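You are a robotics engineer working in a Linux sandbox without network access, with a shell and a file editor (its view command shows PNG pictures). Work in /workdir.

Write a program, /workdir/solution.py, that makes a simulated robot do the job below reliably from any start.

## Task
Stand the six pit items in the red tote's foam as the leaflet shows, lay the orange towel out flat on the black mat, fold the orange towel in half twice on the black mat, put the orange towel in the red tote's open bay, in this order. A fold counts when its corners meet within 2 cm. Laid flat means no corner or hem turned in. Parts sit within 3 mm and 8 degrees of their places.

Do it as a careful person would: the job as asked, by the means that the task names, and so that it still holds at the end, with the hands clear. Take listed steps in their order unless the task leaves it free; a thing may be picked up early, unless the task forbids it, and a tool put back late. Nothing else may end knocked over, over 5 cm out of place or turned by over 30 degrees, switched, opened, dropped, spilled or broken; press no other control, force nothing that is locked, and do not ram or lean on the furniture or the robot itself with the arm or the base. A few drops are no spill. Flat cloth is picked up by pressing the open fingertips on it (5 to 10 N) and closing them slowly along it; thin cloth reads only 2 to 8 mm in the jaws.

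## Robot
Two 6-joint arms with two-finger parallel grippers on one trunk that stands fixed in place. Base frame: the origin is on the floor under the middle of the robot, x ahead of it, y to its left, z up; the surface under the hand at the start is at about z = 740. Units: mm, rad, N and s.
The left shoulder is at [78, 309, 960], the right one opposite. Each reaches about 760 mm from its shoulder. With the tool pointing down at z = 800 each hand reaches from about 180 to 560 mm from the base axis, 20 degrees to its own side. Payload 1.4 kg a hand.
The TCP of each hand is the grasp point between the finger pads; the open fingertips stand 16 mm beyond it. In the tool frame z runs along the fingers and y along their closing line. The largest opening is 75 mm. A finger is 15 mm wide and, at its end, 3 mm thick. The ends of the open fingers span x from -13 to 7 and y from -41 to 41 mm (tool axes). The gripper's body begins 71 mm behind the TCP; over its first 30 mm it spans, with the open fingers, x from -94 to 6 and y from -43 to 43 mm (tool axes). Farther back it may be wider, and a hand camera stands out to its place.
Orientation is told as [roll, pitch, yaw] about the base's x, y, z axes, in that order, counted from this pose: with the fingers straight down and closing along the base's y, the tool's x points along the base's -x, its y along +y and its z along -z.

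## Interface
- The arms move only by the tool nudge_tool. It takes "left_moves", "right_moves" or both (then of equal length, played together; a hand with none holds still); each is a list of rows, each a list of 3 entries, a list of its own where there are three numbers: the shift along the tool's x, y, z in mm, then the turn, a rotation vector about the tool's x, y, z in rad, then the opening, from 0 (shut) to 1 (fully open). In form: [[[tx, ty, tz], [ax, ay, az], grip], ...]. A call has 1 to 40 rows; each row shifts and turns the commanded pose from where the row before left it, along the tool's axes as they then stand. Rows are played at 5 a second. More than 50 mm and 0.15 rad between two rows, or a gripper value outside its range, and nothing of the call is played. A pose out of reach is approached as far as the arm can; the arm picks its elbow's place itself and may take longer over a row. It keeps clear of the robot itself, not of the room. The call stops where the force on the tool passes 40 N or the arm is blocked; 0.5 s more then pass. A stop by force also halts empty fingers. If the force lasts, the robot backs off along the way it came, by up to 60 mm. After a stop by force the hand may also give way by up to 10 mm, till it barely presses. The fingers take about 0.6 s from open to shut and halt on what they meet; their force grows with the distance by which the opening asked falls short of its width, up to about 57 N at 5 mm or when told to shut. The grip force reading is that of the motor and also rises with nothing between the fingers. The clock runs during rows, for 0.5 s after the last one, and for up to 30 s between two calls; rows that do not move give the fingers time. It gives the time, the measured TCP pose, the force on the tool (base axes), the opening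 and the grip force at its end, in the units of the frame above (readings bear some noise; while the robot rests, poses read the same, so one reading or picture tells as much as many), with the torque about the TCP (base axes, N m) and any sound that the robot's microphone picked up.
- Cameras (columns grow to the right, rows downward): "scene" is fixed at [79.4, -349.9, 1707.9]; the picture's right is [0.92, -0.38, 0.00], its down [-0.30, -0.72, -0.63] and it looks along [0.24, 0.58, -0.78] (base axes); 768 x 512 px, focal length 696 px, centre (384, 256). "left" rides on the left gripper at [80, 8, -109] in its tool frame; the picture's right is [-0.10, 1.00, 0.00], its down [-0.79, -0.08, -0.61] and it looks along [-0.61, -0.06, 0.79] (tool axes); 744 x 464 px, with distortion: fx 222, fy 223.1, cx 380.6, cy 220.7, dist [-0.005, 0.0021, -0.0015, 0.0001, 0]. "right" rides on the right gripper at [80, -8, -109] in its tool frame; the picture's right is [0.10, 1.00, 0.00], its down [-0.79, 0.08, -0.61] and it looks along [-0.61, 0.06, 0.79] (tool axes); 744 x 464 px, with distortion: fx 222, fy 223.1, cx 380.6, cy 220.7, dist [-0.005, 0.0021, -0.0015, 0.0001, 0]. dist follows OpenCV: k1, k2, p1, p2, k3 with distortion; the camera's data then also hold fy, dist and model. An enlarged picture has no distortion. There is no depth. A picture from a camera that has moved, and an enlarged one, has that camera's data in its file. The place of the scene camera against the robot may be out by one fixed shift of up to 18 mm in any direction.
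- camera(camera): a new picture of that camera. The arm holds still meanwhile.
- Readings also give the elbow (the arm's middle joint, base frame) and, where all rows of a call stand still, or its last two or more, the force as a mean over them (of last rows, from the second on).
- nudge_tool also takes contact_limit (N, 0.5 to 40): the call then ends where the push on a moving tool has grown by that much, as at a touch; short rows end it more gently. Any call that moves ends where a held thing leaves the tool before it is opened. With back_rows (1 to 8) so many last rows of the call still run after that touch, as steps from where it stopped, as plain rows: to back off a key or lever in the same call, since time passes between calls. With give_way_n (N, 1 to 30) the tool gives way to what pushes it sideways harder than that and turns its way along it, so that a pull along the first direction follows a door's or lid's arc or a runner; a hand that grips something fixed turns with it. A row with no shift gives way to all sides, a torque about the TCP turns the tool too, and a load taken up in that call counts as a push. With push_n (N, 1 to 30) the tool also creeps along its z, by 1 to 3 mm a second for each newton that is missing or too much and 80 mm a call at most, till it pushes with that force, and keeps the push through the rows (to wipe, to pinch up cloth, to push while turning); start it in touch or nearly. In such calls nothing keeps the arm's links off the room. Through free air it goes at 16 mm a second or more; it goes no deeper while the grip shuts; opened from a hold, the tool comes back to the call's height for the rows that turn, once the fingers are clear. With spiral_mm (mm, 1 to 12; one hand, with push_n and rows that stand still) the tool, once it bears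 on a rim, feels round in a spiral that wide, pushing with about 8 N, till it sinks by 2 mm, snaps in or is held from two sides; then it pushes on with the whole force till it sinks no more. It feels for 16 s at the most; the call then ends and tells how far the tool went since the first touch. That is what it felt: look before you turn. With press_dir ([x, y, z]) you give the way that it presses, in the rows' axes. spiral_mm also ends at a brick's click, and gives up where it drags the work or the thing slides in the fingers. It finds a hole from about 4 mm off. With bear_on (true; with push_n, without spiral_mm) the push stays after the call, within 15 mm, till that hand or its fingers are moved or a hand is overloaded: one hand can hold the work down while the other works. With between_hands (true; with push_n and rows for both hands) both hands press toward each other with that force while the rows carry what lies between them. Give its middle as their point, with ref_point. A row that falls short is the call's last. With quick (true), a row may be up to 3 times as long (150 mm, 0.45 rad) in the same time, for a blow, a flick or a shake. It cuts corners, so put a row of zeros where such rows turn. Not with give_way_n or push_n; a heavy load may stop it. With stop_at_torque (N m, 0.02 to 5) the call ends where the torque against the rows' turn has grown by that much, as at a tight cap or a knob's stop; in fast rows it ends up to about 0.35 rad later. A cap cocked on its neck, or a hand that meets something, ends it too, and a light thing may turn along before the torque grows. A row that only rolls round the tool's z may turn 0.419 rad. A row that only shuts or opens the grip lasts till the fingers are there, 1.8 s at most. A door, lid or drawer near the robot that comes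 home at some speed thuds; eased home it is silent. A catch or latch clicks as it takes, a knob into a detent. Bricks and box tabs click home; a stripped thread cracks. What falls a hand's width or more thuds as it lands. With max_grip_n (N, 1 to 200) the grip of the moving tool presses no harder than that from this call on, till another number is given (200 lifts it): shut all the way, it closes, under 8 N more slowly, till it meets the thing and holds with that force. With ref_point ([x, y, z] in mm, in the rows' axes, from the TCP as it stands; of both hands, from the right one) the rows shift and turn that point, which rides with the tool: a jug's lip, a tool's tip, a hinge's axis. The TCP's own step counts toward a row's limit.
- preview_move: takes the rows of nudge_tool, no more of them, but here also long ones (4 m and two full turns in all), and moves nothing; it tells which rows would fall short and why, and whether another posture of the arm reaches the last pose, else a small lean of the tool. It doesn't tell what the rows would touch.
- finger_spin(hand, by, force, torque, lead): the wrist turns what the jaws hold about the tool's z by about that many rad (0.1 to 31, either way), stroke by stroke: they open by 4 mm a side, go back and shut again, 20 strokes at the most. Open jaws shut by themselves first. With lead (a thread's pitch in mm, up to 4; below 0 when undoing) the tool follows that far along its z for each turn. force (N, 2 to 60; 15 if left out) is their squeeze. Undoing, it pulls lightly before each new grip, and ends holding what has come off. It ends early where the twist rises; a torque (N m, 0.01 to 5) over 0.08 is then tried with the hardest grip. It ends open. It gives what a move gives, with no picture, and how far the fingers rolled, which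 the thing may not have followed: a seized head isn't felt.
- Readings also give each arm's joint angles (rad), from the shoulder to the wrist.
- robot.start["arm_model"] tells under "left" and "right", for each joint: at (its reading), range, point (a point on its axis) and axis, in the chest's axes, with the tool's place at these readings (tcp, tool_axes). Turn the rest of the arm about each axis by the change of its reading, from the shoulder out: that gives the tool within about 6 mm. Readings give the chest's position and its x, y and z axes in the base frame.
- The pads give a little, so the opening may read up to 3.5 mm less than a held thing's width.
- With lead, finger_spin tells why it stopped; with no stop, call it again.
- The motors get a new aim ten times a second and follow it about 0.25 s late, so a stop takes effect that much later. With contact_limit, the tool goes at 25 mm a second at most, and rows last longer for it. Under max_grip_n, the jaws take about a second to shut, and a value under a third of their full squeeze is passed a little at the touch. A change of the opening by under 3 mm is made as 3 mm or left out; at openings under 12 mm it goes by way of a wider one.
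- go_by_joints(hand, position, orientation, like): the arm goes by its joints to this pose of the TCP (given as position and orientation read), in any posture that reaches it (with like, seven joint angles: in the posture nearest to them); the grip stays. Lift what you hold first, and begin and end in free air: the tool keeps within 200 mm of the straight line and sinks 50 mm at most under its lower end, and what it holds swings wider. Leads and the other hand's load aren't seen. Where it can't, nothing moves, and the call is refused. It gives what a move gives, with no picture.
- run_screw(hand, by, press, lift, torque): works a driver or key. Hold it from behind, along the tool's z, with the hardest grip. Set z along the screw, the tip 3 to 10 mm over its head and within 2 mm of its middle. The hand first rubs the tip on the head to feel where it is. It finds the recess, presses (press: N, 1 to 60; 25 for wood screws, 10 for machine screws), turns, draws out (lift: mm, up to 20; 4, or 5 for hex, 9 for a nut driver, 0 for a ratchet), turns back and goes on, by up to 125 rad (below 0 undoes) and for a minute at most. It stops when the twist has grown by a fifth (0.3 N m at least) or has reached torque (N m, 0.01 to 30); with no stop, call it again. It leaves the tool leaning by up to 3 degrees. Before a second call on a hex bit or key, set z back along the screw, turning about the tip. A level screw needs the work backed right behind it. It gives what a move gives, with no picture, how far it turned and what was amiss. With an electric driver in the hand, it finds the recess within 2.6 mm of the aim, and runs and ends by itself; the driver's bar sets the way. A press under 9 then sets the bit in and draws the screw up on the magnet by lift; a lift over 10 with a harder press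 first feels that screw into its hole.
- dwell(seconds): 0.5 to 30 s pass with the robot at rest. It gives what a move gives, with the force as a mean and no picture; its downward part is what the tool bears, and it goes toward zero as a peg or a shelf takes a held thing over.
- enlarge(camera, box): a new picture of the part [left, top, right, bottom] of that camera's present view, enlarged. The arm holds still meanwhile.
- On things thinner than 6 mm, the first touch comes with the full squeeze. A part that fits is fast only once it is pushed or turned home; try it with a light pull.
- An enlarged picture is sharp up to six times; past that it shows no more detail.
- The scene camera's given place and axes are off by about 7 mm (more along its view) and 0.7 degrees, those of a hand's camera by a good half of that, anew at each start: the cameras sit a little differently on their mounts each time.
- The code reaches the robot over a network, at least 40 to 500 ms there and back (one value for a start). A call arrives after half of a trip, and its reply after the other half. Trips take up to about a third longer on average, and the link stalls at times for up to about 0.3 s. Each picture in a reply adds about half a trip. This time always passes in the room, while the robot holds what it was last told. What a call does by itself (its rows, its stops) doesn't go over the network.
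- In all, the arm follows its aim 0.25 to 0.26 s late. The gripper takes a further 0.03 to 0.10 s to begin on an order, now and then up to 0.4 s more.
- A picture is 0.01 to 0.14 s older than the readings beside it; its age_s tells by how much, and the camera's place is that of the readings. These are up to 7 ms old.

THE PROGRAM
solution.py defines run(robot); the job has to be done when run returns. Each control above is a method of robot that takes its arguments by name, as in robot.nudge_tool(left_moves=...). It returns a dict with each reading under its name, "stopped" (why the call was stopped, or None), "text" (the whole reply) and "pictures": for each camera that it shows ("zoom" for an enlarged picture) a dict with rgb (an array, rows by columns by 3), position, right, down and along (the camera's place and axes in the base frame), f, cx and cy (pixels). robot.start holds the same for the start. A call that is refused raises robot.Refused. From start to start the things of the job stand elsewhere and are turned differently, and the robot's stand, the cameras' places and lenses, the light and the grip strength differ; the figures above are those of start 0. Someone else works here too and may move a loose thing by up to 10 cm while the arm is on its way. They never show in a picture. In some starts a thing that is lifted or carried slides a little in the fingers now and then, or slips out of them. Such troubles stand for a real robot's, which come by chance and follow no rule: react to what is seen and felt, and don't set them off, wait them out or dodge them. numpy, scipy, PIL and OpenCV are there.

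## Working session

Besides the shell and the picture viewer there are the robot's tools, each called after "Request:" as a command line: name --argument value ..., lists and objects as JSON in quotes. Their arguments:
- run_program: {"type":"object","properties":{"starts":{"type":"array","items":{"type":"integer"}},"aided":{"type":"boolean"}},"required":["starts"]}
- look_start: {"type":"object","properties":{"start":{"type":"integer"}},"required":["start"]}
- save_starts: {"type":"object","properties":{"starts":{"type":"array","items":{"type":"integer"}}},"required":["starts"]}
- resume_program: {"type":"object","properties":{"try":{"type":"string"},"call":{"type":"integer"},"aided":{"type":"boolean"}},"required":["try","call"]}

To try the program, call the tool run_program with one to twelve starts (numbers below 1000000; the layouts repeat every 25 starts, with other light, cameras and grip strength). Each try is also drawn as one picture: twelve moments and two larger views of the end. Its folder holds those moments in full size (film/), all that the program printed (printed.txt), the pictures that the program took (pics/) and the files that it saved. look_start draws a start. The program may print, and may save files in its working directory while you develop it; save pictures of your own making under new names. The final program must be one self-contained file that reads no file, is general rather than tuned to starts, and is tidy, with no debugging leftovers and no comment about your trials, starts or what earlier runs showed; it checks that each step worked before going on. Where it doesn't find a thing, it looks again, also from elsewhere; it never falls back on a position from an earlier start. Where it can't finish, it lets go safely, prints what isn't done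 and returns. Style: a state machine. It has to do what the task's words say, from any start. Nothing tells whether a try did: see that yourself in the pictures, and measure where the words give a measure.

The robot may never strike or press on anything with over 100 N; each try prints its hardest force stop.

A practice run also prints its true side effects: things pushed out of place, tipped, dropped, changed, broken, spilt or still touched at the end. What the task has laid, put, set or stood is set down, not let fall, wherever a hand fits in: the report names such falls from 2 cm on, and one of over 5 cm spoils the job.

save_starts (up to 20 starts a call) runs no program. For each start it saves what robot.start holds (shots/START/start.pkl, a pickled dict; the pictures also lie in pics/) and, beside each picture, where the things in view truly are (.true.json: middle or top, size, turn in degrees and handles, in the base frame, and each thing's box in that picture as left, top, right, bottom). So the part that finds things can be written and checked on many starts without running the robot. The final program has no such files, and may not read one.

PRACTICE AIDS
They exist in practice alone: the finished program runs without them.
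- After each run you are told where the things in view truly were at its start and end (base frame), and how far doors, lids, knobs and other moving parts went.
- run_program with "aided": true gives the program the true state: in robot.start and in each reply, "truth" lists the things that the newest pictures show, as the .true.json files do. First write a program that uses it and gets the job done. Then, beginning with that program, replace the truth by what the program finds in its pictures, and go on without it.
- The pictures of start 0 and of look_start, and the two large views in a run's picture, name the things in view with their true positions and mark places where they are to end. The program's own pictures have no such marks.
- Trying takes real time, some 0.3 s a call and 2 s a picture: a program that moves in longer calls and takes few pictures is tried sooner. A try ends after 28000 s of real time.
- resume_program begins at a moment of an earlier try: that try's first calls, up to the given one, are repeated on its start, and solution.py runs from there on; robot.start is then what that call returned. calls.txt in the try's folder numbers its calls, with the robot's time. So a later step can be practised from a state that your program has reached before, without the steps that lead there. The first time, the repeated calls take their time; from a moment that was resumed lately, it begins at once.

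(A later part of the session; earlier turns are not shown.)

```bash
cd /workdir/dev; for s in 53 72 51; do ./T 075_start$s 220 | sed -n '/STATE take_hem/,/Setback/p' | head -42 | grep -v "^TOWEL" | sed -n '1,/Setback/p'; echo; done
```

```text
STATE take_hem call 301 real 856
 corner [-141 185] true-seen [-1,-2,3]
 corner [-154 -199] true-seen [3,2,6]
 PINCH right [-133 -177] closing 88.0 lean -0.0 width 9.5 tips [-139 -178 28] true [-24,-4,30]
 corner [-149 168] true-seen [-3,0,3]
 PINCH left [-139 147] closing 88.0 lean -0.0 width 4.4 tips [-145 138 33] true [-16,-8,35]
STATE lay_under call 318 real 920
 steered l [-115 165 305] [-114 155 282] bend 23 w4.4 r [-115 -165 305] [-114 -156 304] bend 23 w9.5
 steered l [ 70 165 95] [ 68 157 69] bend 0 w4.4 r [ 70 -165 95] [ 72 -153 99] bend 15 w9.5
 LAY l [-115 165 305] [ 70 165 95] at [ 68 157 69] r [-115 -165 305] [ 70 -165 95] at [ 72 -153 99]
STATE bring_back call 322 real 945
STATE check_folds call 335 real 991
 BOX 0.47 [ 84 -22] [398 137] (57,-221 1.2T) (-19,160 5.6T) (114,187 0.1) (190,-205 0.0)
 GAP survey pairs [[1,1,8],[7,-8,7]] at [ 56 -226 3]
 NEAT 1 True cut [11,2,1,2]
STATE take_end call 342 real 1004
 corner [ 57 -221] true-seen [0,-4,11] [-1,-5,3]
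 corner [-19 160] true-seen [7,-7,11] [0,1,4]
 corner [ 56 -225] true-seen [1,0,11] [0,-1,3]
 PINCH left [ 96 -195] closing 101.0 lean 41.0 width 4.4 tips [ 91 -193 22] true [-41,-24,16] [-46,-25,6]
STATE carry_over call 348 real 1027
Setback: the towel shows no corner where one is needed.

STATE take_hem call 390 real 1208
 corner [-153 180] true-seen [3,1,10]
 corner [-142 -205] true-seen [1,-2,3]
 PINCH right [-128 -177] closing 92.0 lean 6.0 width 4.6 tips [-131 -174 31] true [-18,0,28]
 PINCH left [-145 147] closing 92.0 lean -0.0 width 5.2 tips [-150 135 31] true [-7,-11,39]
STATE lay_under call 415 real 1313
 LAY l [-115 166 305] [ 70 166 95] at [ 71 158 93] r [-115 -166 305] [ 70 -166 95] at [ 73 -154 100]
STATE bring_back call 419 real 1338
 steered l [ 31 141 48] [ 35 131 51] bend 0 w5.1 r [ 64 -187 48] [ 73 -172 69] bend 7 w4.5
STATE check_folds call 432 real 1393
 BOX 0.47 [ 84 -23] [401 141] (33,-224 0.7T) (4,171 2.2T) (138,179 0.0) (170,-216 0.0)
 GAP survey pairs [[2,-10,1],[1,19,-9]] at [ 33 -221 3]
 NEAT 1 True cut [8,6,3,2]
STATE take_end call 439 real 1409
 corner [ 33 -224] true-seen [2,-7,4] [0,3,3]
 corner [ 4 171] true-seen [-3,-19,12] [-2,0,3]
 corner [ 35 -229] true-seen [0,-2,4] [-2,8,3]
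 PINCH left [ 78 -203] closing 95.0 lean 35.0 width 6.8 tips [ 76 -197 20] true [-41,-19,14] [-47,-14,14]
STATE carry_over call 447 real 1432
Setback: the towel shows no corner where one is needed.

STATE take_hem call 473 real 1779
 corner [-148 191] true-seen [1,-1,3]
 corner [-143 -194] true-seen [-2,0,3]
 PINCH right [-130 -174] closing 91.0 lean -0.0 width 4.2 tips [-135 -173 29] true [-16,1,27]
 corner [-156 172] true-seen [-2,0,3]
 PINCH left [-144 151] closing 91.0 lean -0.0 width 4.2 tips [-146 141 37] true [-15,-11,36]
STATE lay_under call 489 real 1856
 LAY l [-115 165 305] [ 70 165 95] at [ 72 157 108] r [-115 -165 305] [ 70 -165 95] at [ 77 -153 110]
STATE bring_back call 493 real 1875
 steered l [ 53 156 75] [ 56 148 79] bend 0 w4.2 r [ 88 -179 75] [ 91 -159 93] bend 15 w4.2
STATE check_folds call 506 real 1915
 BOX 0.42 [ 72 -25] [405 128] (27,-225 2.0T) (-12,170 8.3) (116,181 0.0) (147,-223 1.0)
 GAP survey pairs [[-37,-2,6],[-9,-23,13]] at [ 61 -221 3]
 NEAT 1 True cut [9,1,10,3]
STATE take_end call 513 real 1928
 corner [ 27 -225] true-seen [-3,2,9] [34,4,3]
 corner [-12 170] true-seen [10,-20,16] [19,3,3]
Setback: the towel shows no corner where one is needed.
```

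```bash
cd /workdir/dev; cat seq.py top.py show.py | head -120; ls /workdir/runs/075_start53 | head -5; du -sh /workdir/runs; df -h /workdir | tail -1
```

```text
"""seq.py cols scale run... : top view at every survey, with the pinches that followed"""
from top import *
import re
ims=[]
for run in sys.argv[3:]:
    run,_,sl=run.partition(':'); L=open(glob.glob(f'/workdir/runs/{run}/log.txt')[0]).read().split('\n'); cams=[]; mine=[]; on=False; y=0
    for l in L:
        if l.startswith(('STATE inspect','STATE check_')): cams=[]; on=True
        m=re.match(r'\s*\[(\d+)\] camera camera=(left|right)',l)
        if m and on: cams.append(m[1])
        if l.startswith('  BOX') and cams: mine.append(top('/'.join([run]+cams))); on=False; y=45; cv2.putText(mine[-1],l.split()[1],(5,y),0,0.8,(255,255,255),2)
        m=re.match(r'\s*PINCH (\w+) \[\s*(\S+)\s+(\S+)\s*\] closing (\S+)',l)
        if m and mine:
            c=np.array([float(m[2]),float(m[3])]); d=26*bearing(np.radians(float(m[4])))
            cv2.line(mine[-1],*[[int(290-p[1]),int(230-p[0])] for p in (c-d,c+d)],(255,255,0) if m[1]=='left' else (0,0,255),3)
        if mine and not on and l.startswith(('STATE','  SPAN','Setb')): y+=24; cv2.putText(mine[-1],l.split()[1] if l[:4]!='Setb' else l[9:50],(5,y),0,0.7,(255,255,255),2)
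    ims+=eval(f'mine[{sl.replace("-",":") or ":"}]')
mont(ims,int(sys.argv[1]),'/tmp/m.png',float(sys.argv[2]))
"""top.py cols scale run/call ... : top views of the mat (X up, Y left) with true corners"""
from off import *
import sys
G=np.stack(np.meshgrid(np.arange(230,-200,-1.),np.arange(290,-300,-1.),indexing='ij'),-1)
def top(f,z=8.):
    ps=[loadpic(glob.glob(f'/workdir/runs/{f.split("/")[0]}{"" if "_" in f else "*"}/p{int(n):03d}*.pkl')[0]) for n in f.split('/')[1:]]
    im=np.zeros(G.shape[:2]+(3,),np.uint8)
    for p in ps[::-1]:
        px=p.project(at_height(G,z)); ok=p.within(px)&(p.sample(p.hidden,px)==0); im[ok]=np.uint8(p.sample(p.rgb,px)[...,::-1])[ok]
    def uv(c): return [int(290-c[1]),int(230-c[0])]
    try:
        s=Spread(ps)
        for c in s.corners: cv2.circle(im,uv(c.place),5,(255,0,255),1)
    except StepFailed: pass
    if p.d['truth']:
        for i,c in enumerate(wt(p.d['truth'],'orange towel')): cv2.circle(im,uv(c),3,(0,255,0),1); cv2.putText(im,f'{i}'+(f'z{c[2]:.0f}' if c[2]>7 else ''),np.add(uv(c),[5,-5]).tolist(),0,0.6,(0,255,0),1)
    cv2.putText(im,f,(5,20),0,0.6,(0,255,255),2); return im
if __name__=='__main__':
    mont([top(f) for f in sys.argv[3:]],int(sys.argv[1]),'/tmp/m.png',float(sys.argv[2]))
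import sys,glob,re
from off import *
def show(run,pat='',cols=3,scale=0.6,marks=True):
    ims=[]
    for f in sorted(glob.glob(f'/workdir/runs/{run}*/p*.pkl')):
        if not re.search(pat,f.split('/')[-1]): continue
        p=loadpic(f); im=bgr(p)
        if marks and 'orange towel' in p.d['truth'] and 'black mat' in p.d['truth']:
            for i,u in enumerate(p.project(wt(p.d['truth'],'orange towel'))):
                cv2.circle(im,np.int32(u).tolist(),4,(0,255,0),1); cv2.putText(im,str(i),np.int32(u+[5,-5]).tolist(),0,0.6,(0,255,0),1)
        cv2.putText(im,f.split('/')[-1][:-4],(5,22),0,0.7,(0,255,255),2); ims.append(im)
    mont(ims,cols,'/tmp/m.png',scale); print(len(ims))
if __name__=='__main__':
    a=sys.argv; show(a[1],a[2] if len(a)>2 else '',int(a[3]) if len(a)>3 else 3,float(a[4]) if len(a)>4 else 0.6)
calls.txt
film
film.png
log.txt
p003_left.pkl
6.8G	/workdir/runs
/dev/vda        252G  9.1G   73G  12% /
```

```bash
cd /workdir/dev; for s in 62 64; do ./T 075_start$s 220 | sed -n '/STATE take_hem/,$p' | grep -v "^TOWEL" ; echo; done; python3 show.py 075_start53 'p3(2[2-9]|3[0-5]|4[89]|5[01])' 3 0.6
```

```text
STATE take_hem call 411 real 1252
 corner [-157 183] true-seen [2,0,3]
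 corner [-145 -191] true-seen [-3,-2,3]
 PINCH right [-134 -172] closing 92.0 lean 24.0 width 5.5 tips [-141 -175 25] true [-21,-5,28]
 PINCH left [-149 152] closing 92.0 lean 24.0 width 6.2 tips [-155 140 32] true [-21,-13,27]
STATE lay_under call 424 real 1302
 LAY l [-115 165 305] [ 70 165 95] at [ 62 154 87] r [-115 -165 305] [ 70 -165 95] at [ 72 -160 100]
STATE bring_back call 428 real 1323
STATE check_folds call 441 real 1361
 BOX 0.47 [ 44 -10] [405 146] (-23,-196 0.0T) (-19,195 6.4T) (121,191 0.0) (116,-219 5.8)
 GAP survey pairs [[-4,6,8],[-7,-13,4]] at [ -24 -203 3]
 NEAT 1 True cut [17,10,2,2]
STATE take_end call 448 real 1372
 corner [ -23 -196] true-seen [-1,-7,3] [-5,-1,11]
 corner [-19 195] true-seen [1,-2,3] [-6,-15,7]
 corner [ -22 -201] true-seen [-2,-2,3] [-6,4,11]
 PINCH left [ 23 -180] closing 89.0 lean 35.0 width 8.6 tips [ 20 -173 21] true [-43,-12,17] [-49,-13,31]
STATE carry_over call 456 real 1394
 corner [-21 177] true-seen [-1,4,3] [-7,-9,8]
 corner [-21 180] true-seen [3,-95,65] [-1,1,3] [-7,-12,8] [-3,-86,76]
STATE check_folds call 465 real 1439
 BOX 0.21 [40 81] [196 134] (-29,-16 2.9) (-25,180 5.9T) (108,179 1.8) (106,-9 0.2)
 GAP survey 14 [[-6,-6,2],[-1,-14,24],[-3,-4,25]] at [-22 181 3]
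 NEAT 2 True cut [1,3,11,3]
STATE take_ridge call 468 real 1445
 PINCH right [38 1] closing 89.0 lean 9.0 width 7.3 tips [ 34 -23 22] true
STATE draw_into_bay call 480 real 1477
STATE check_bay call 485 real 1517
 BOX 0.22 [ 41 -406] [200 136] (-29,-498 0.0) (-14,-299 4.7T) (121,-317 1.1) (102,-496 1.9)
 GAP survey 15 [[-3,-1,5],[-3,1,19],[-5,-14,22]] at [ -14 -300 5]
The pit kit is packed.

STATE take_hem call 408 real 1331
 corner [-149 199] true-seen [1,-2,6]
 corner [-149 -191] true-seen [1,1,3]
 PINCH right [-135 -170] closing 90.0 lean 18.0 width 4.1 tips [-140 -172 25] true [-19,-3,22]
 corner [-158 177] true-seen [-2,-2,5]
 PINCH left [-147 156] closing 90.0 lean 12.0 width 3.8 tips [-151 146 31] true [-14,-11,42]
STATE lay_under call 425 real 1393
 LAY l [-115 166 305] [ 70 166 95] at [ 69 154 87] r [-115 -166 305] [ 70 -166 95] at [ 66 -163 90]
STATE bring_back call 429 real 1416
STATE check_folds call 442 real 1459
 BOX 0.47 [ 31 -14] [404 144] (108,-219 5.1) (-33,-206 1.2T) (-40,187 0.0T) (99,191 0.1)
 GAP survey pairs [[-7,8,0],[0,-2,9]] at [ -29 -209 7]
 NEAT 1 True cut [15,6,1,1]
STATE take_end call 449 real 1474
 corner [ -33 -206] true-seen [4,-3,7] [-3,5,7]
 corner [-40 187] true-seen [0,0,3] [0,-2,12]
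 corner [ -32 -208] true-seen [3,-1,7] [-4,7,7]
 PINCH left [ 12 -185] closing 91.0 lean 18.0 width 7.7 tips [ 6 -177 24] true [-34,-15,28] [-51,-9,39]
STATE carry_over call 457 real 1498
 corner [-41 174] true-seen [-1,-1,3] [-2,-3,12]
 corner [-41 174] true-seen [-1,-1,3] [20,-97,73] [0,-80,73] [-2,-3,12]
STATE check_folds call 465 real 1545
 BOX 0.23 [29 77] [195 143] (-41,-21 0.0) (-43,170 2.2T) (101,169 0.0) (95,-7 0.9)
 GAP survey 12 [[-1,0,6],[0,-3,19],[4,-11,22]] at [-42 173 3]
 NEAT 2 True cut [1,4,16,6]
STATE take_ridge call 471 real 1557
 PINCH right [29 -5] closing 90.0 lean 6.0 width 8.2 tips [ 29 -30 26] true
STATE draw_into_bay call 482 real 1592
STATE check_bay call 487 real 1628
 BOX 0.23 [ 33 -389] [200 145] (-37,-487 1.5) (-37,-292 3.0T) (110,-294 1.1) (98,-478 1.7)
 GAP survey 14 [[-1,1,6],[2,0,12],[1,-13,19]] at [ -36 -289 5]
The pit kit is packed.

7
```

View /tmp/m.png

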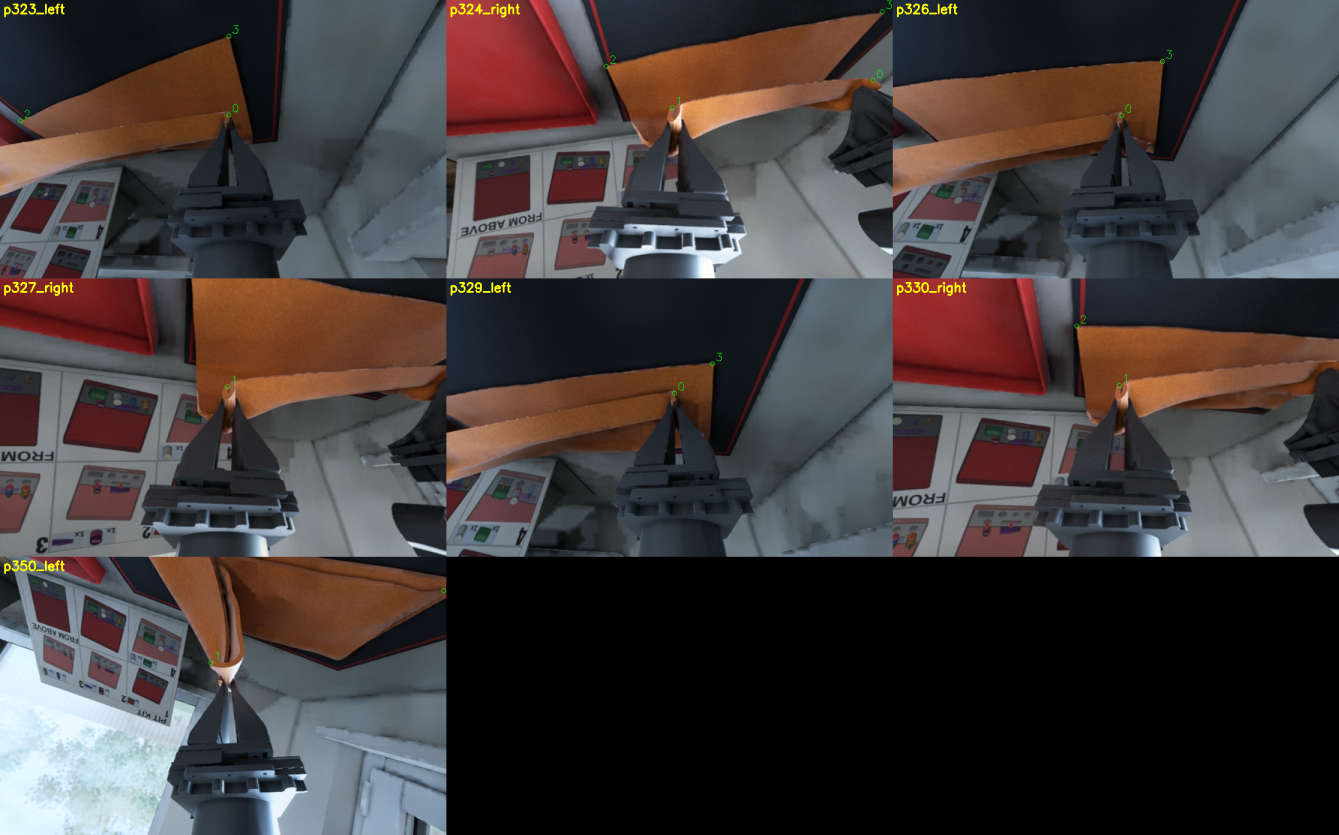

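```bash
cd /workdir/dev; sed -n '/STATE bring_back/,/STATE take_end/p' ../runs/075_start51/log.txt | grep -v "fix " | cut -c1-200| head -30; python3 show.py 075_start51 'p(49[3-9]|50[0-9]|51[0-3])' 3 0.6
```

```text
STATE bring_back   call 493 real 1875
  [494] camera camera=left t=None real=2.1  
  [495] camera camera=right t=None real=2.6  
  [496] nudge_tool lx4 p[492.0, 307.7, 836.1] F[2.6, -1.8, 0.0] w4.2 g55.4 rx4 p[524.8, 2.6, 852.8] F[-5.2, 0.1, 1.0] w4.2 g55.0 quick=False t=921.9 real=3.6  
  steered l [ 53. 156.  75.] [ 56. 148.  79.] bend 0 w4.2 r [  88. -179.   75.] [  91. -159.   93.] bend 15 w4.2
  [497] camera camera=left t=None real=2.4  
  [498] camera camera=right t=None real=3.1  
  [499] nudge_tool lx5 p[466.0, 305.1, 807.8] F[3.9, -1.2, -0.8] w4.2 g54.9 rx5 p[499.2, 0.2, 818.9] F[-5.9, -1.2, -0.7] w4.2 g55.3 quick=False t=925.2 real=4.7  
  [500] camera camera=left t=None real=2.2  
  [501] camera camera=right t=None real=2.9  
  [502] nudge_tool lx4 p[452.8, 304.8, 785.4] F[4.2, -2.1, -0.8] w4.2 g55.1 rx4 p[486.4, 0.2, 797.4] F[0.8, 2.4, 0.6] w4.2 g55.4 quick=False t=928.4 real=3.5  
  [503] nudge_tool lx3 p[450.3, 307.8, 783.0] F[1.2, -3.8, 0.3] w4.2 g54.9  t=929.8 real=2.4  
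  [504] nudge_tool rx4 p[476.9, -3.9, 774.8] F[4.4, 6.9, -0.2] w4.2 g55.1  t=931.4 real=2.9  
  [505] nudge_tool lx6 p[442.7, 342.6, 809.8] F[0.2, 0.1, -1.1] w48.3 g0.0 rx6 p[470.0, -48.6, 793.7] F[-1.5, 0.1, -2.3] w47.9 g0.1  t=933.4 real=4.3  
  [506] nudge_tool lx4 p[447.7, 334.7, 882.7] F[0.2, 0.1, -2.0] w48.3 g0.0 rx4 p[482.1, -35.9, 878.0] F[1.5, 0.2, -1.5] w47.9 g0.1 quick=False t=935.0 real=0.9  
STATE check_folds   call 506 real 1915
  [507] nudge_tool rx13 p[219.4, -382.1, 1007.1] F[2.1, 0.6, 1.4] w47.9 g0.0 quick=False t=938.4 real=1.7  
  [508] nudge_tool lx6 p[475.8, 158.1, 967.9] F[5.4, -1.2, 1.4] w0.0 g37.9 quick=False t=940.6 real=1.2  
  [509] camera camera=left t=None real=2.3  
  [510] enlarge camera=left box=[218, 0, 558, 211] t=None real=1.7  ['2.18 times; it has an f, cx and cy of its own']
  [511] nudge_tool lx4 p[492.7, 259.4, 900.9] F[-1.5, 0.4, -0.7] w0.0 g38.3 quick=False t=944.0 real=1.4  
  [512] camera camera=left t=None real=1.5  
  [513] enlarge camera=left box=[100, 10, 522, 273] t=None real=1.8  ['1.76 times; it has an f, cx and cy of its own']
  BOX 0.42 [ 72. -25.] [405. 128.] (27,-225 2.0T) (-12,170 8.3) (116,181 0.0) (147,-223 1.0)
TOWEL  [[-2, 150, 16], [24, -223, 9], [61, -221, 3], [7, 173, 3]] 0.45
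   GAP survey pairs [[-37, -2, 6], [-9, -23, 13]] at [  61. -221.    3.]
  NEAT 1 True cut [9, 1, 10, 3]
STATE take_end   call 513 real 1928
10
```

View /tmp/m.png

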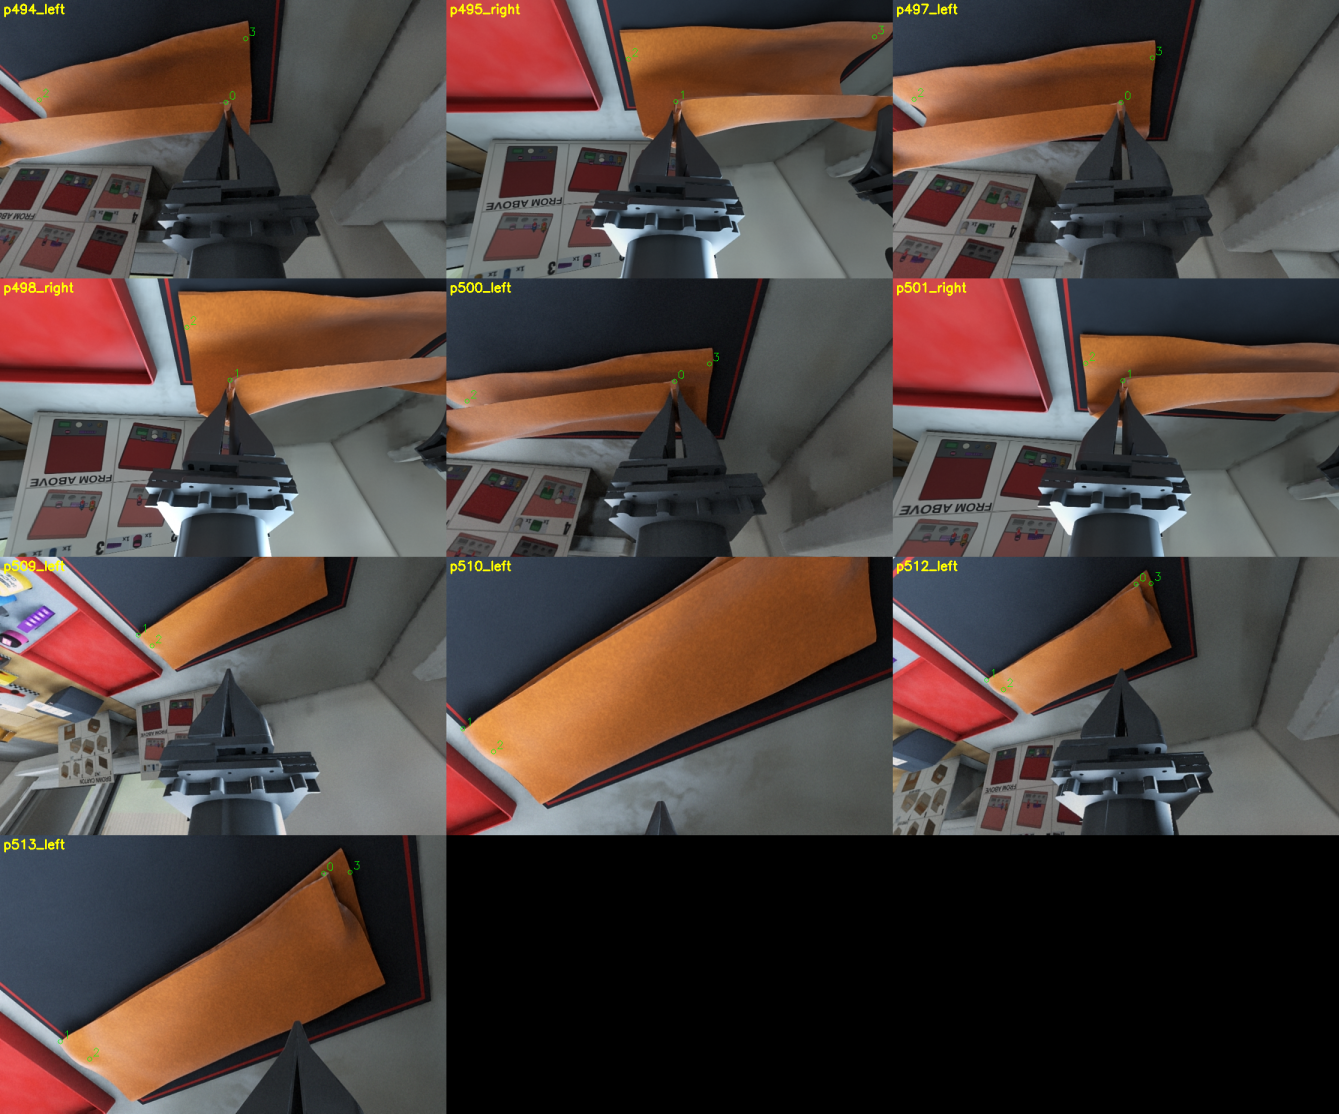

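```bash
cd /workdir/dev; ./T 075_start56 190 | sed -n '/pink/,$p' | grep -n "pink\|Setback\|tote\|green" | tail -75
```

```text
1:PLAN pink grease pot right lean -7.51 -7.5 w 28 True [ 82.04 -89.87 -0.02] [0 0 1] -> [ -58.11 -363.97 12 ] [ 0 -0 1] 0.15
2:STATE hover pink grease pot (array([ 82 ,-90.5, 17 ]),26.0,0) call 92 real 210
3: find pink grease pot 0.82 [ 82.37 -89.87 17.4 ] [ 0 -0 1] (array([ 82 ,-90.5, 17 ]),26.0,0)
4:STATE pick pink grease pot (array([ 82 ,-90.5, 17 ]),26.0,0) call 96 real 222
5:STATE carry_over pink grease pot (array([ 77.8,-96.2, 40 ]),26.0,2) call 105 real 231
6: refit pink grease pot 37 1.0 [ 1.08 -0.27 -0.02] [-0.05 -0.03 -0.24] mid [ -60.65 -365.27 57.64] tilt 0.42 (array([ -60.1,-364.2, 58 ]),145.0,1)
7: refit pink grease pot 37 1.0 [ 1.1 -0.28 -0.02] [-0.05 -0.03 -0.24] mid [ -60.65 -365.27 57.64] tilt 0.41 (array([ -60.1,-364.2, 58 ]),145.0,1)
8: refit pink grease pot 37 1.0 [ 0 0.01 -0.01] [ 0 0 -0] mid [ -60.65 -365.27 57.63] tilt 0.42 (array([ -60.1,-364.2, 58 ]),145.0,1)
9:STATE insert pink grease pot (array([ -60.1,-364.2, 58 ]),145.0,1) call 108 real 250
10: refit pink grease pot 36 0.97 [-0 0.08 -0.01] [-0.02 -0 -0 ] mid [ -58.68 -362.51 49.51] tilt 0.89 (array([ -58.,-362., 50]),146.0,0)
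11: refit pink grease pot 36 0.97 [ 0 0.03 -0.01] [ 0 0 -0] mid [ -58.68 -362.51 49.51] tilt 0.9 (array([ -58.,-362., 50]),146.0,0)
12:STATE release pink grease pot (array([ -58.7,-364.2, 31 ]),145.0,1) call 118 real 265
13: check_seat pink grease pot 49 0.86 [-0.75 0.16 -0.09] [-0.57 -1.13 1.15] mid [ -52.93 -368.57 30.65] tilt 0.77 (array([ -52.3,-366.3, 30 ]),148.0,1)
14:STATE choose pink grease pot (array([ -52.3,-366.3, 30 ]),148.0,1) call 122 real 273
59:PLAN green battery tin right lean -7.51 -7.5 w 32 True [ -52.13 -116.38 -0.05] [-0 0 1] -> [ -94.25 -385.03 12 ] [-0 -0 1] 0.07
60:STATE hover green battery tin (array([ -52.3,-116 , 17 ]),0.0,0) call 209 real 443
61: find green battery tin 0.81 [ 31.29 -120.79 16.93] [ 0 -0 1] (array([ 31.8,-120.9, 17 ]),-3.0,0)
62:STATE choose green battery tin (array([ 31.8,-120.9, 17 ]),-3.0,0) call 212 real 451
63:PLAN green battery tin right lean -7.49 -7.5 w 32 True [ 31.3 -120.78 -0.07] [ 0 -0 1] -> [ -94.19 -385.12 12 ] [-0 -0 1] 0.13
64:STATE hover green battery tin (array([ 31.8,-120.9, 17 ]),-3.0,0) call 212 real 451
65: find green battery tin 0.85 [ 31.15 -120.46 16.23] [ 0 -0 1] (array([ 31.8,-120.9, 17 ]),-3.0,0)
66:STATE pick green battery tin (array([ 31.8,-120.9, 17 ]),-3.0,0) call 215 real 459
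67:STATE carry_over green battery tin (array([ 29 ,-126.6, 39 ]),-3.0,2) call 224 real 469
68: refit green battery tin 20 0.43 [ 2.83 0.08 -0.11] [-0.43 0.87 -6.14] mid [ -93.62 -378.57 73.03] tilt 3.72 (array([ -94 ,-378.3, 62 ]),90.0,15)
69: refit green battery tin 30 0.58 [-3.76 -0.5 -0.09] [ -0.94 5.25 -20.15] mid [ -94.13 -374.19 59.02] tilt 2.88 (array([ -94 ,-378.3, 62 ]),90.0,15)
70: refit green battery tin 36 0.68 [5.2 0 0.4] [ 0.06 -0.27 -2.98] mid [ -94.07 -374.46 56.04] tilt 2.35 (array([ -94 ,-378.3, 62 ]),90.0,15)
71:STATE insert green battery tin (array([ -94 ,-378.3, 62 ]),90.0,15) call 227 real 479
72: refit green battery tin 31 0.62 [ 0.45 0.25 -0.16] [-0.22 -3.03 4.6 ] mid [ -95.22 -388.49 51 ] tilt 0.93 (array([ -95.5,-388.2, 53 ]),91.0,13)
73: refit green battery tin 36 0.75 [ 4 0.02 -0.45] [-0.09 -4.28 6.94] mid [ -95.09 -389.74 53.34] tilt 4.42 (array([ -95.5,-388.2, 53 ]),91.0,13)
74: refit green battery tin 36 0.75 [-0.18 0.02 -0.1 ] [ 0.03 0.05 -0.01] mid [ -95.06 -389.69 53.33] tilt 4.24 (array([ -95.5,-388.2, 53 ]),91.0,13)
75: refit green battery tin 40 0.78 [3.43 0.43 0.18] [ 0.76 1.62 -3.71] mid [ -93.28 -383.53 44.03] tilt 3.7 (array([ -94.,-384., 47]),91.0,10)
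76: refit green battery tin 41 0.8 [3.38 0.43 0.23] [ 0.73 1.67 -3.96] mid [ -93.3 -383.48 43.78] tilt 3.65 (array([ -94.,-384., 47]),91.0,10)
77: refit green battery tin 40 0.78 [0.02 0.16 0.02] [-0.03 -0.01 0.02] mid [ -93.34 -383.49 43.8 ] tilt 3.68 (array([ -94.,-384., 47]),91.0,10)
78:STATE release green battery tin (array([ -92.6,-381.1, 36 ]),91.0,15) call 250 real 523
79: check_seat green battery tin 60 0.76 [-0.07 -0.51 1.04] [-0.64 0.35 1.31] mid [ -94.48 -384.93 30.31] tilt 0.52 (array([ -94.8,-381.8, 36 ]),91.0,14)
80:STATE choose green battery tin (array([ -94.8,-381.8, 36 ]),91.0,14) call 254 real 529
98: check_seat green battery tin 39 0.59 [ 0.59 -2.16 1.05] [-0.48 0.16 2.16] mid [ -93.99 -384.69 31.16] tilt 2.23 (array([ -94.8,-381.8, 36 ]),91.0,14)
99: check_seat pink grease pot 20 0.27 [-2.26 0.93 -0.02] [0.26 0.86 0.34] mid [ -51.42 -365.62 29.84] tilt 2.45 (array([ -51.6,-372.6, 34 ]),162.0,49)
103:STATE search pink grease pot (array([ -51.6,-372.6, 34 ]),162.0,49) call 289 real 588
104: check_seat pink grease pot 17 0.39 [-0.23 0.96 -0.09] [ 0.93 0.24 -0.43] mid [ -51.43 -365.96 29.07] tilt 0.99 (array([ -51.6,-372.6, 34 ]),162.0,49)
105: find pink grease pot 0.36 [ -52.08 -367.93 38.01] [-1 -0 -0] (array([ -51.6,-372.6, 34 ]),162.0,49)
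106: find pink grease pot 0.35 [ -52.02 -368.11 38.04] [-1 0 -0] (array([ -51.6,-372.6, 34 ]),162.0,49)
107: find pink grease pot 0.27 [ 34.78 -191.88 19.47] [0 0 1] (array([ -51.6,-372.6, 34 ]),162.0,49)
108: find pink grease pot 0.33 [ 153.66 -193.31 19.49] [-0 -0 1] (array([ -51.6,-372.6, 34 ]),162.0,49)
109: find pink grease pot 0.2 [ 154.21 -194.53 19.48] [ 0 -0 1] (array([ -51.6,-372.6, 34 ]),162.0,49)
110: find pink grease pot 0.12 [ 110.07 -189.15 19.45] [0 0 1] (array([ -51.6,-372.6, 34 ]),162.0,49)
111: find pink grease pot 0.0 (array([ -51.6,-372.6, 34 ]),162.0,49)
112: find pink grease pot 0.27 [ 12.28 -179.99 19.5 ] [-0 0 1] (array([ -51.6,-372.6, 34 ]),162.0,49)
113: find pink grease pot 0.0 (array([ -51.6,-372.6, 34 ]),162.0,49)
114:Setback: the pink grease pot is nowhere to be seen.
115:STATE recover pink grease pot (array([ -51.6,-372.6, 34 ]),162.0,49) call 325 real 663
116:STATE choose pink grease pot (array([ -51.6,-372.6, 34 ]),162.0,49) call 325 real 663
117:STATE search pink grease pot (array([ -51.6,-372.6, 34 ]),162.0,49) call 325 real 663
118: check_seat pink grease pot 10 0.24 [-0.6 0.68 -0.05] [ 0.66 0.56 -0.46] mid [ -51.56 -365.77 29.04] tilt 0.91 (array([ -51.6,-372.6, 34 ]),162.0,49)
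119: find pink grease pot 0.36 [ -72.87 -358.81 41.49] [0 0 1] (array([ -51.6,-372.6, 34 ]),162.0,49)
120: find pink grease pot 0.35 [ -49.4 -367.57 37.98] [-1 0 0] (array([ -51.6,-372.6, 34 ]),162.0,49)
121: find pink grease pot 0.25 [ 33.55 -191.87 19.48] [0 0 1] (array([ -51.6,-372.6, 34 ]),162.0,49)
122: find pink grease pot 0.36 [ 154.37 -194.01 19.49] [0 0 1] (array([ -51.6,-372.6, 34 ]),162.0,49)
123: find pink grease pot 0.2 [ 154.38 -194.1 19.49] [ 0 -0 1] (array([ -51.6,-372.6, 34 ]),162.0,49)
124: find pink grease pot 0.12 [ 111.61 -183.59 19.52] [ 0 -0 1] (array([ -51.6,-372.6, 34 ]),162.0,49)
125: find pink grease pot 0.0 (array([ -51.6,-372.6, 34 ]),162.0,49)
126: find pink grease pot 0.31 [ -48.37 -365.69 41.51] [-0 0 1] (array([ -51.6,-372.6, 34 ]),162.0,49)
127: find pink grease pot 0.38 [ -69.18 -298.82 37.99] [-1 0 -0] (array([ -51.6,-372.6, 34 ]),162.0,49)
128: find pink grease pot 0.21 [ -67.38 -288.93 38.11] [-1 -0 -0] (array([ -51.6,-372.6, 34 ]),162.0,49)
129:Setback: the pink grease pot is nowhere to be seen.
130:STATE recover pink grease pot (array([ -51.6,-372.6, 34 ]),162.0,49) call 363 real 744
131:STATE choose pink grease pot (array([ -51.6,-372.6, 34 ]),162.0,49) call 363 real 744
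132:STATE finish pink grease pot (array([ -51.6,-372.6, 34 ]),162.0,49) call 363 real 744
135: check_seat green battery tin 64 0.63 [ 0.71 -1.43 1.17] [-0.48 0.46 0.27] mid [ -94.42 -384.47 29.27] tilt 1.6 (array([ -94.8,-381.8, 36 ]),91.0,14)
138:STATE slide_tote_back pink grease pot (array([ -51.6,-372.6, 34 ]),162.0,49) call 371 real 766
139:Not done: stand the pink grease pot in the foam; lay the towel flat; fold the towel; fold the towel again; put the towel in the bay.
```

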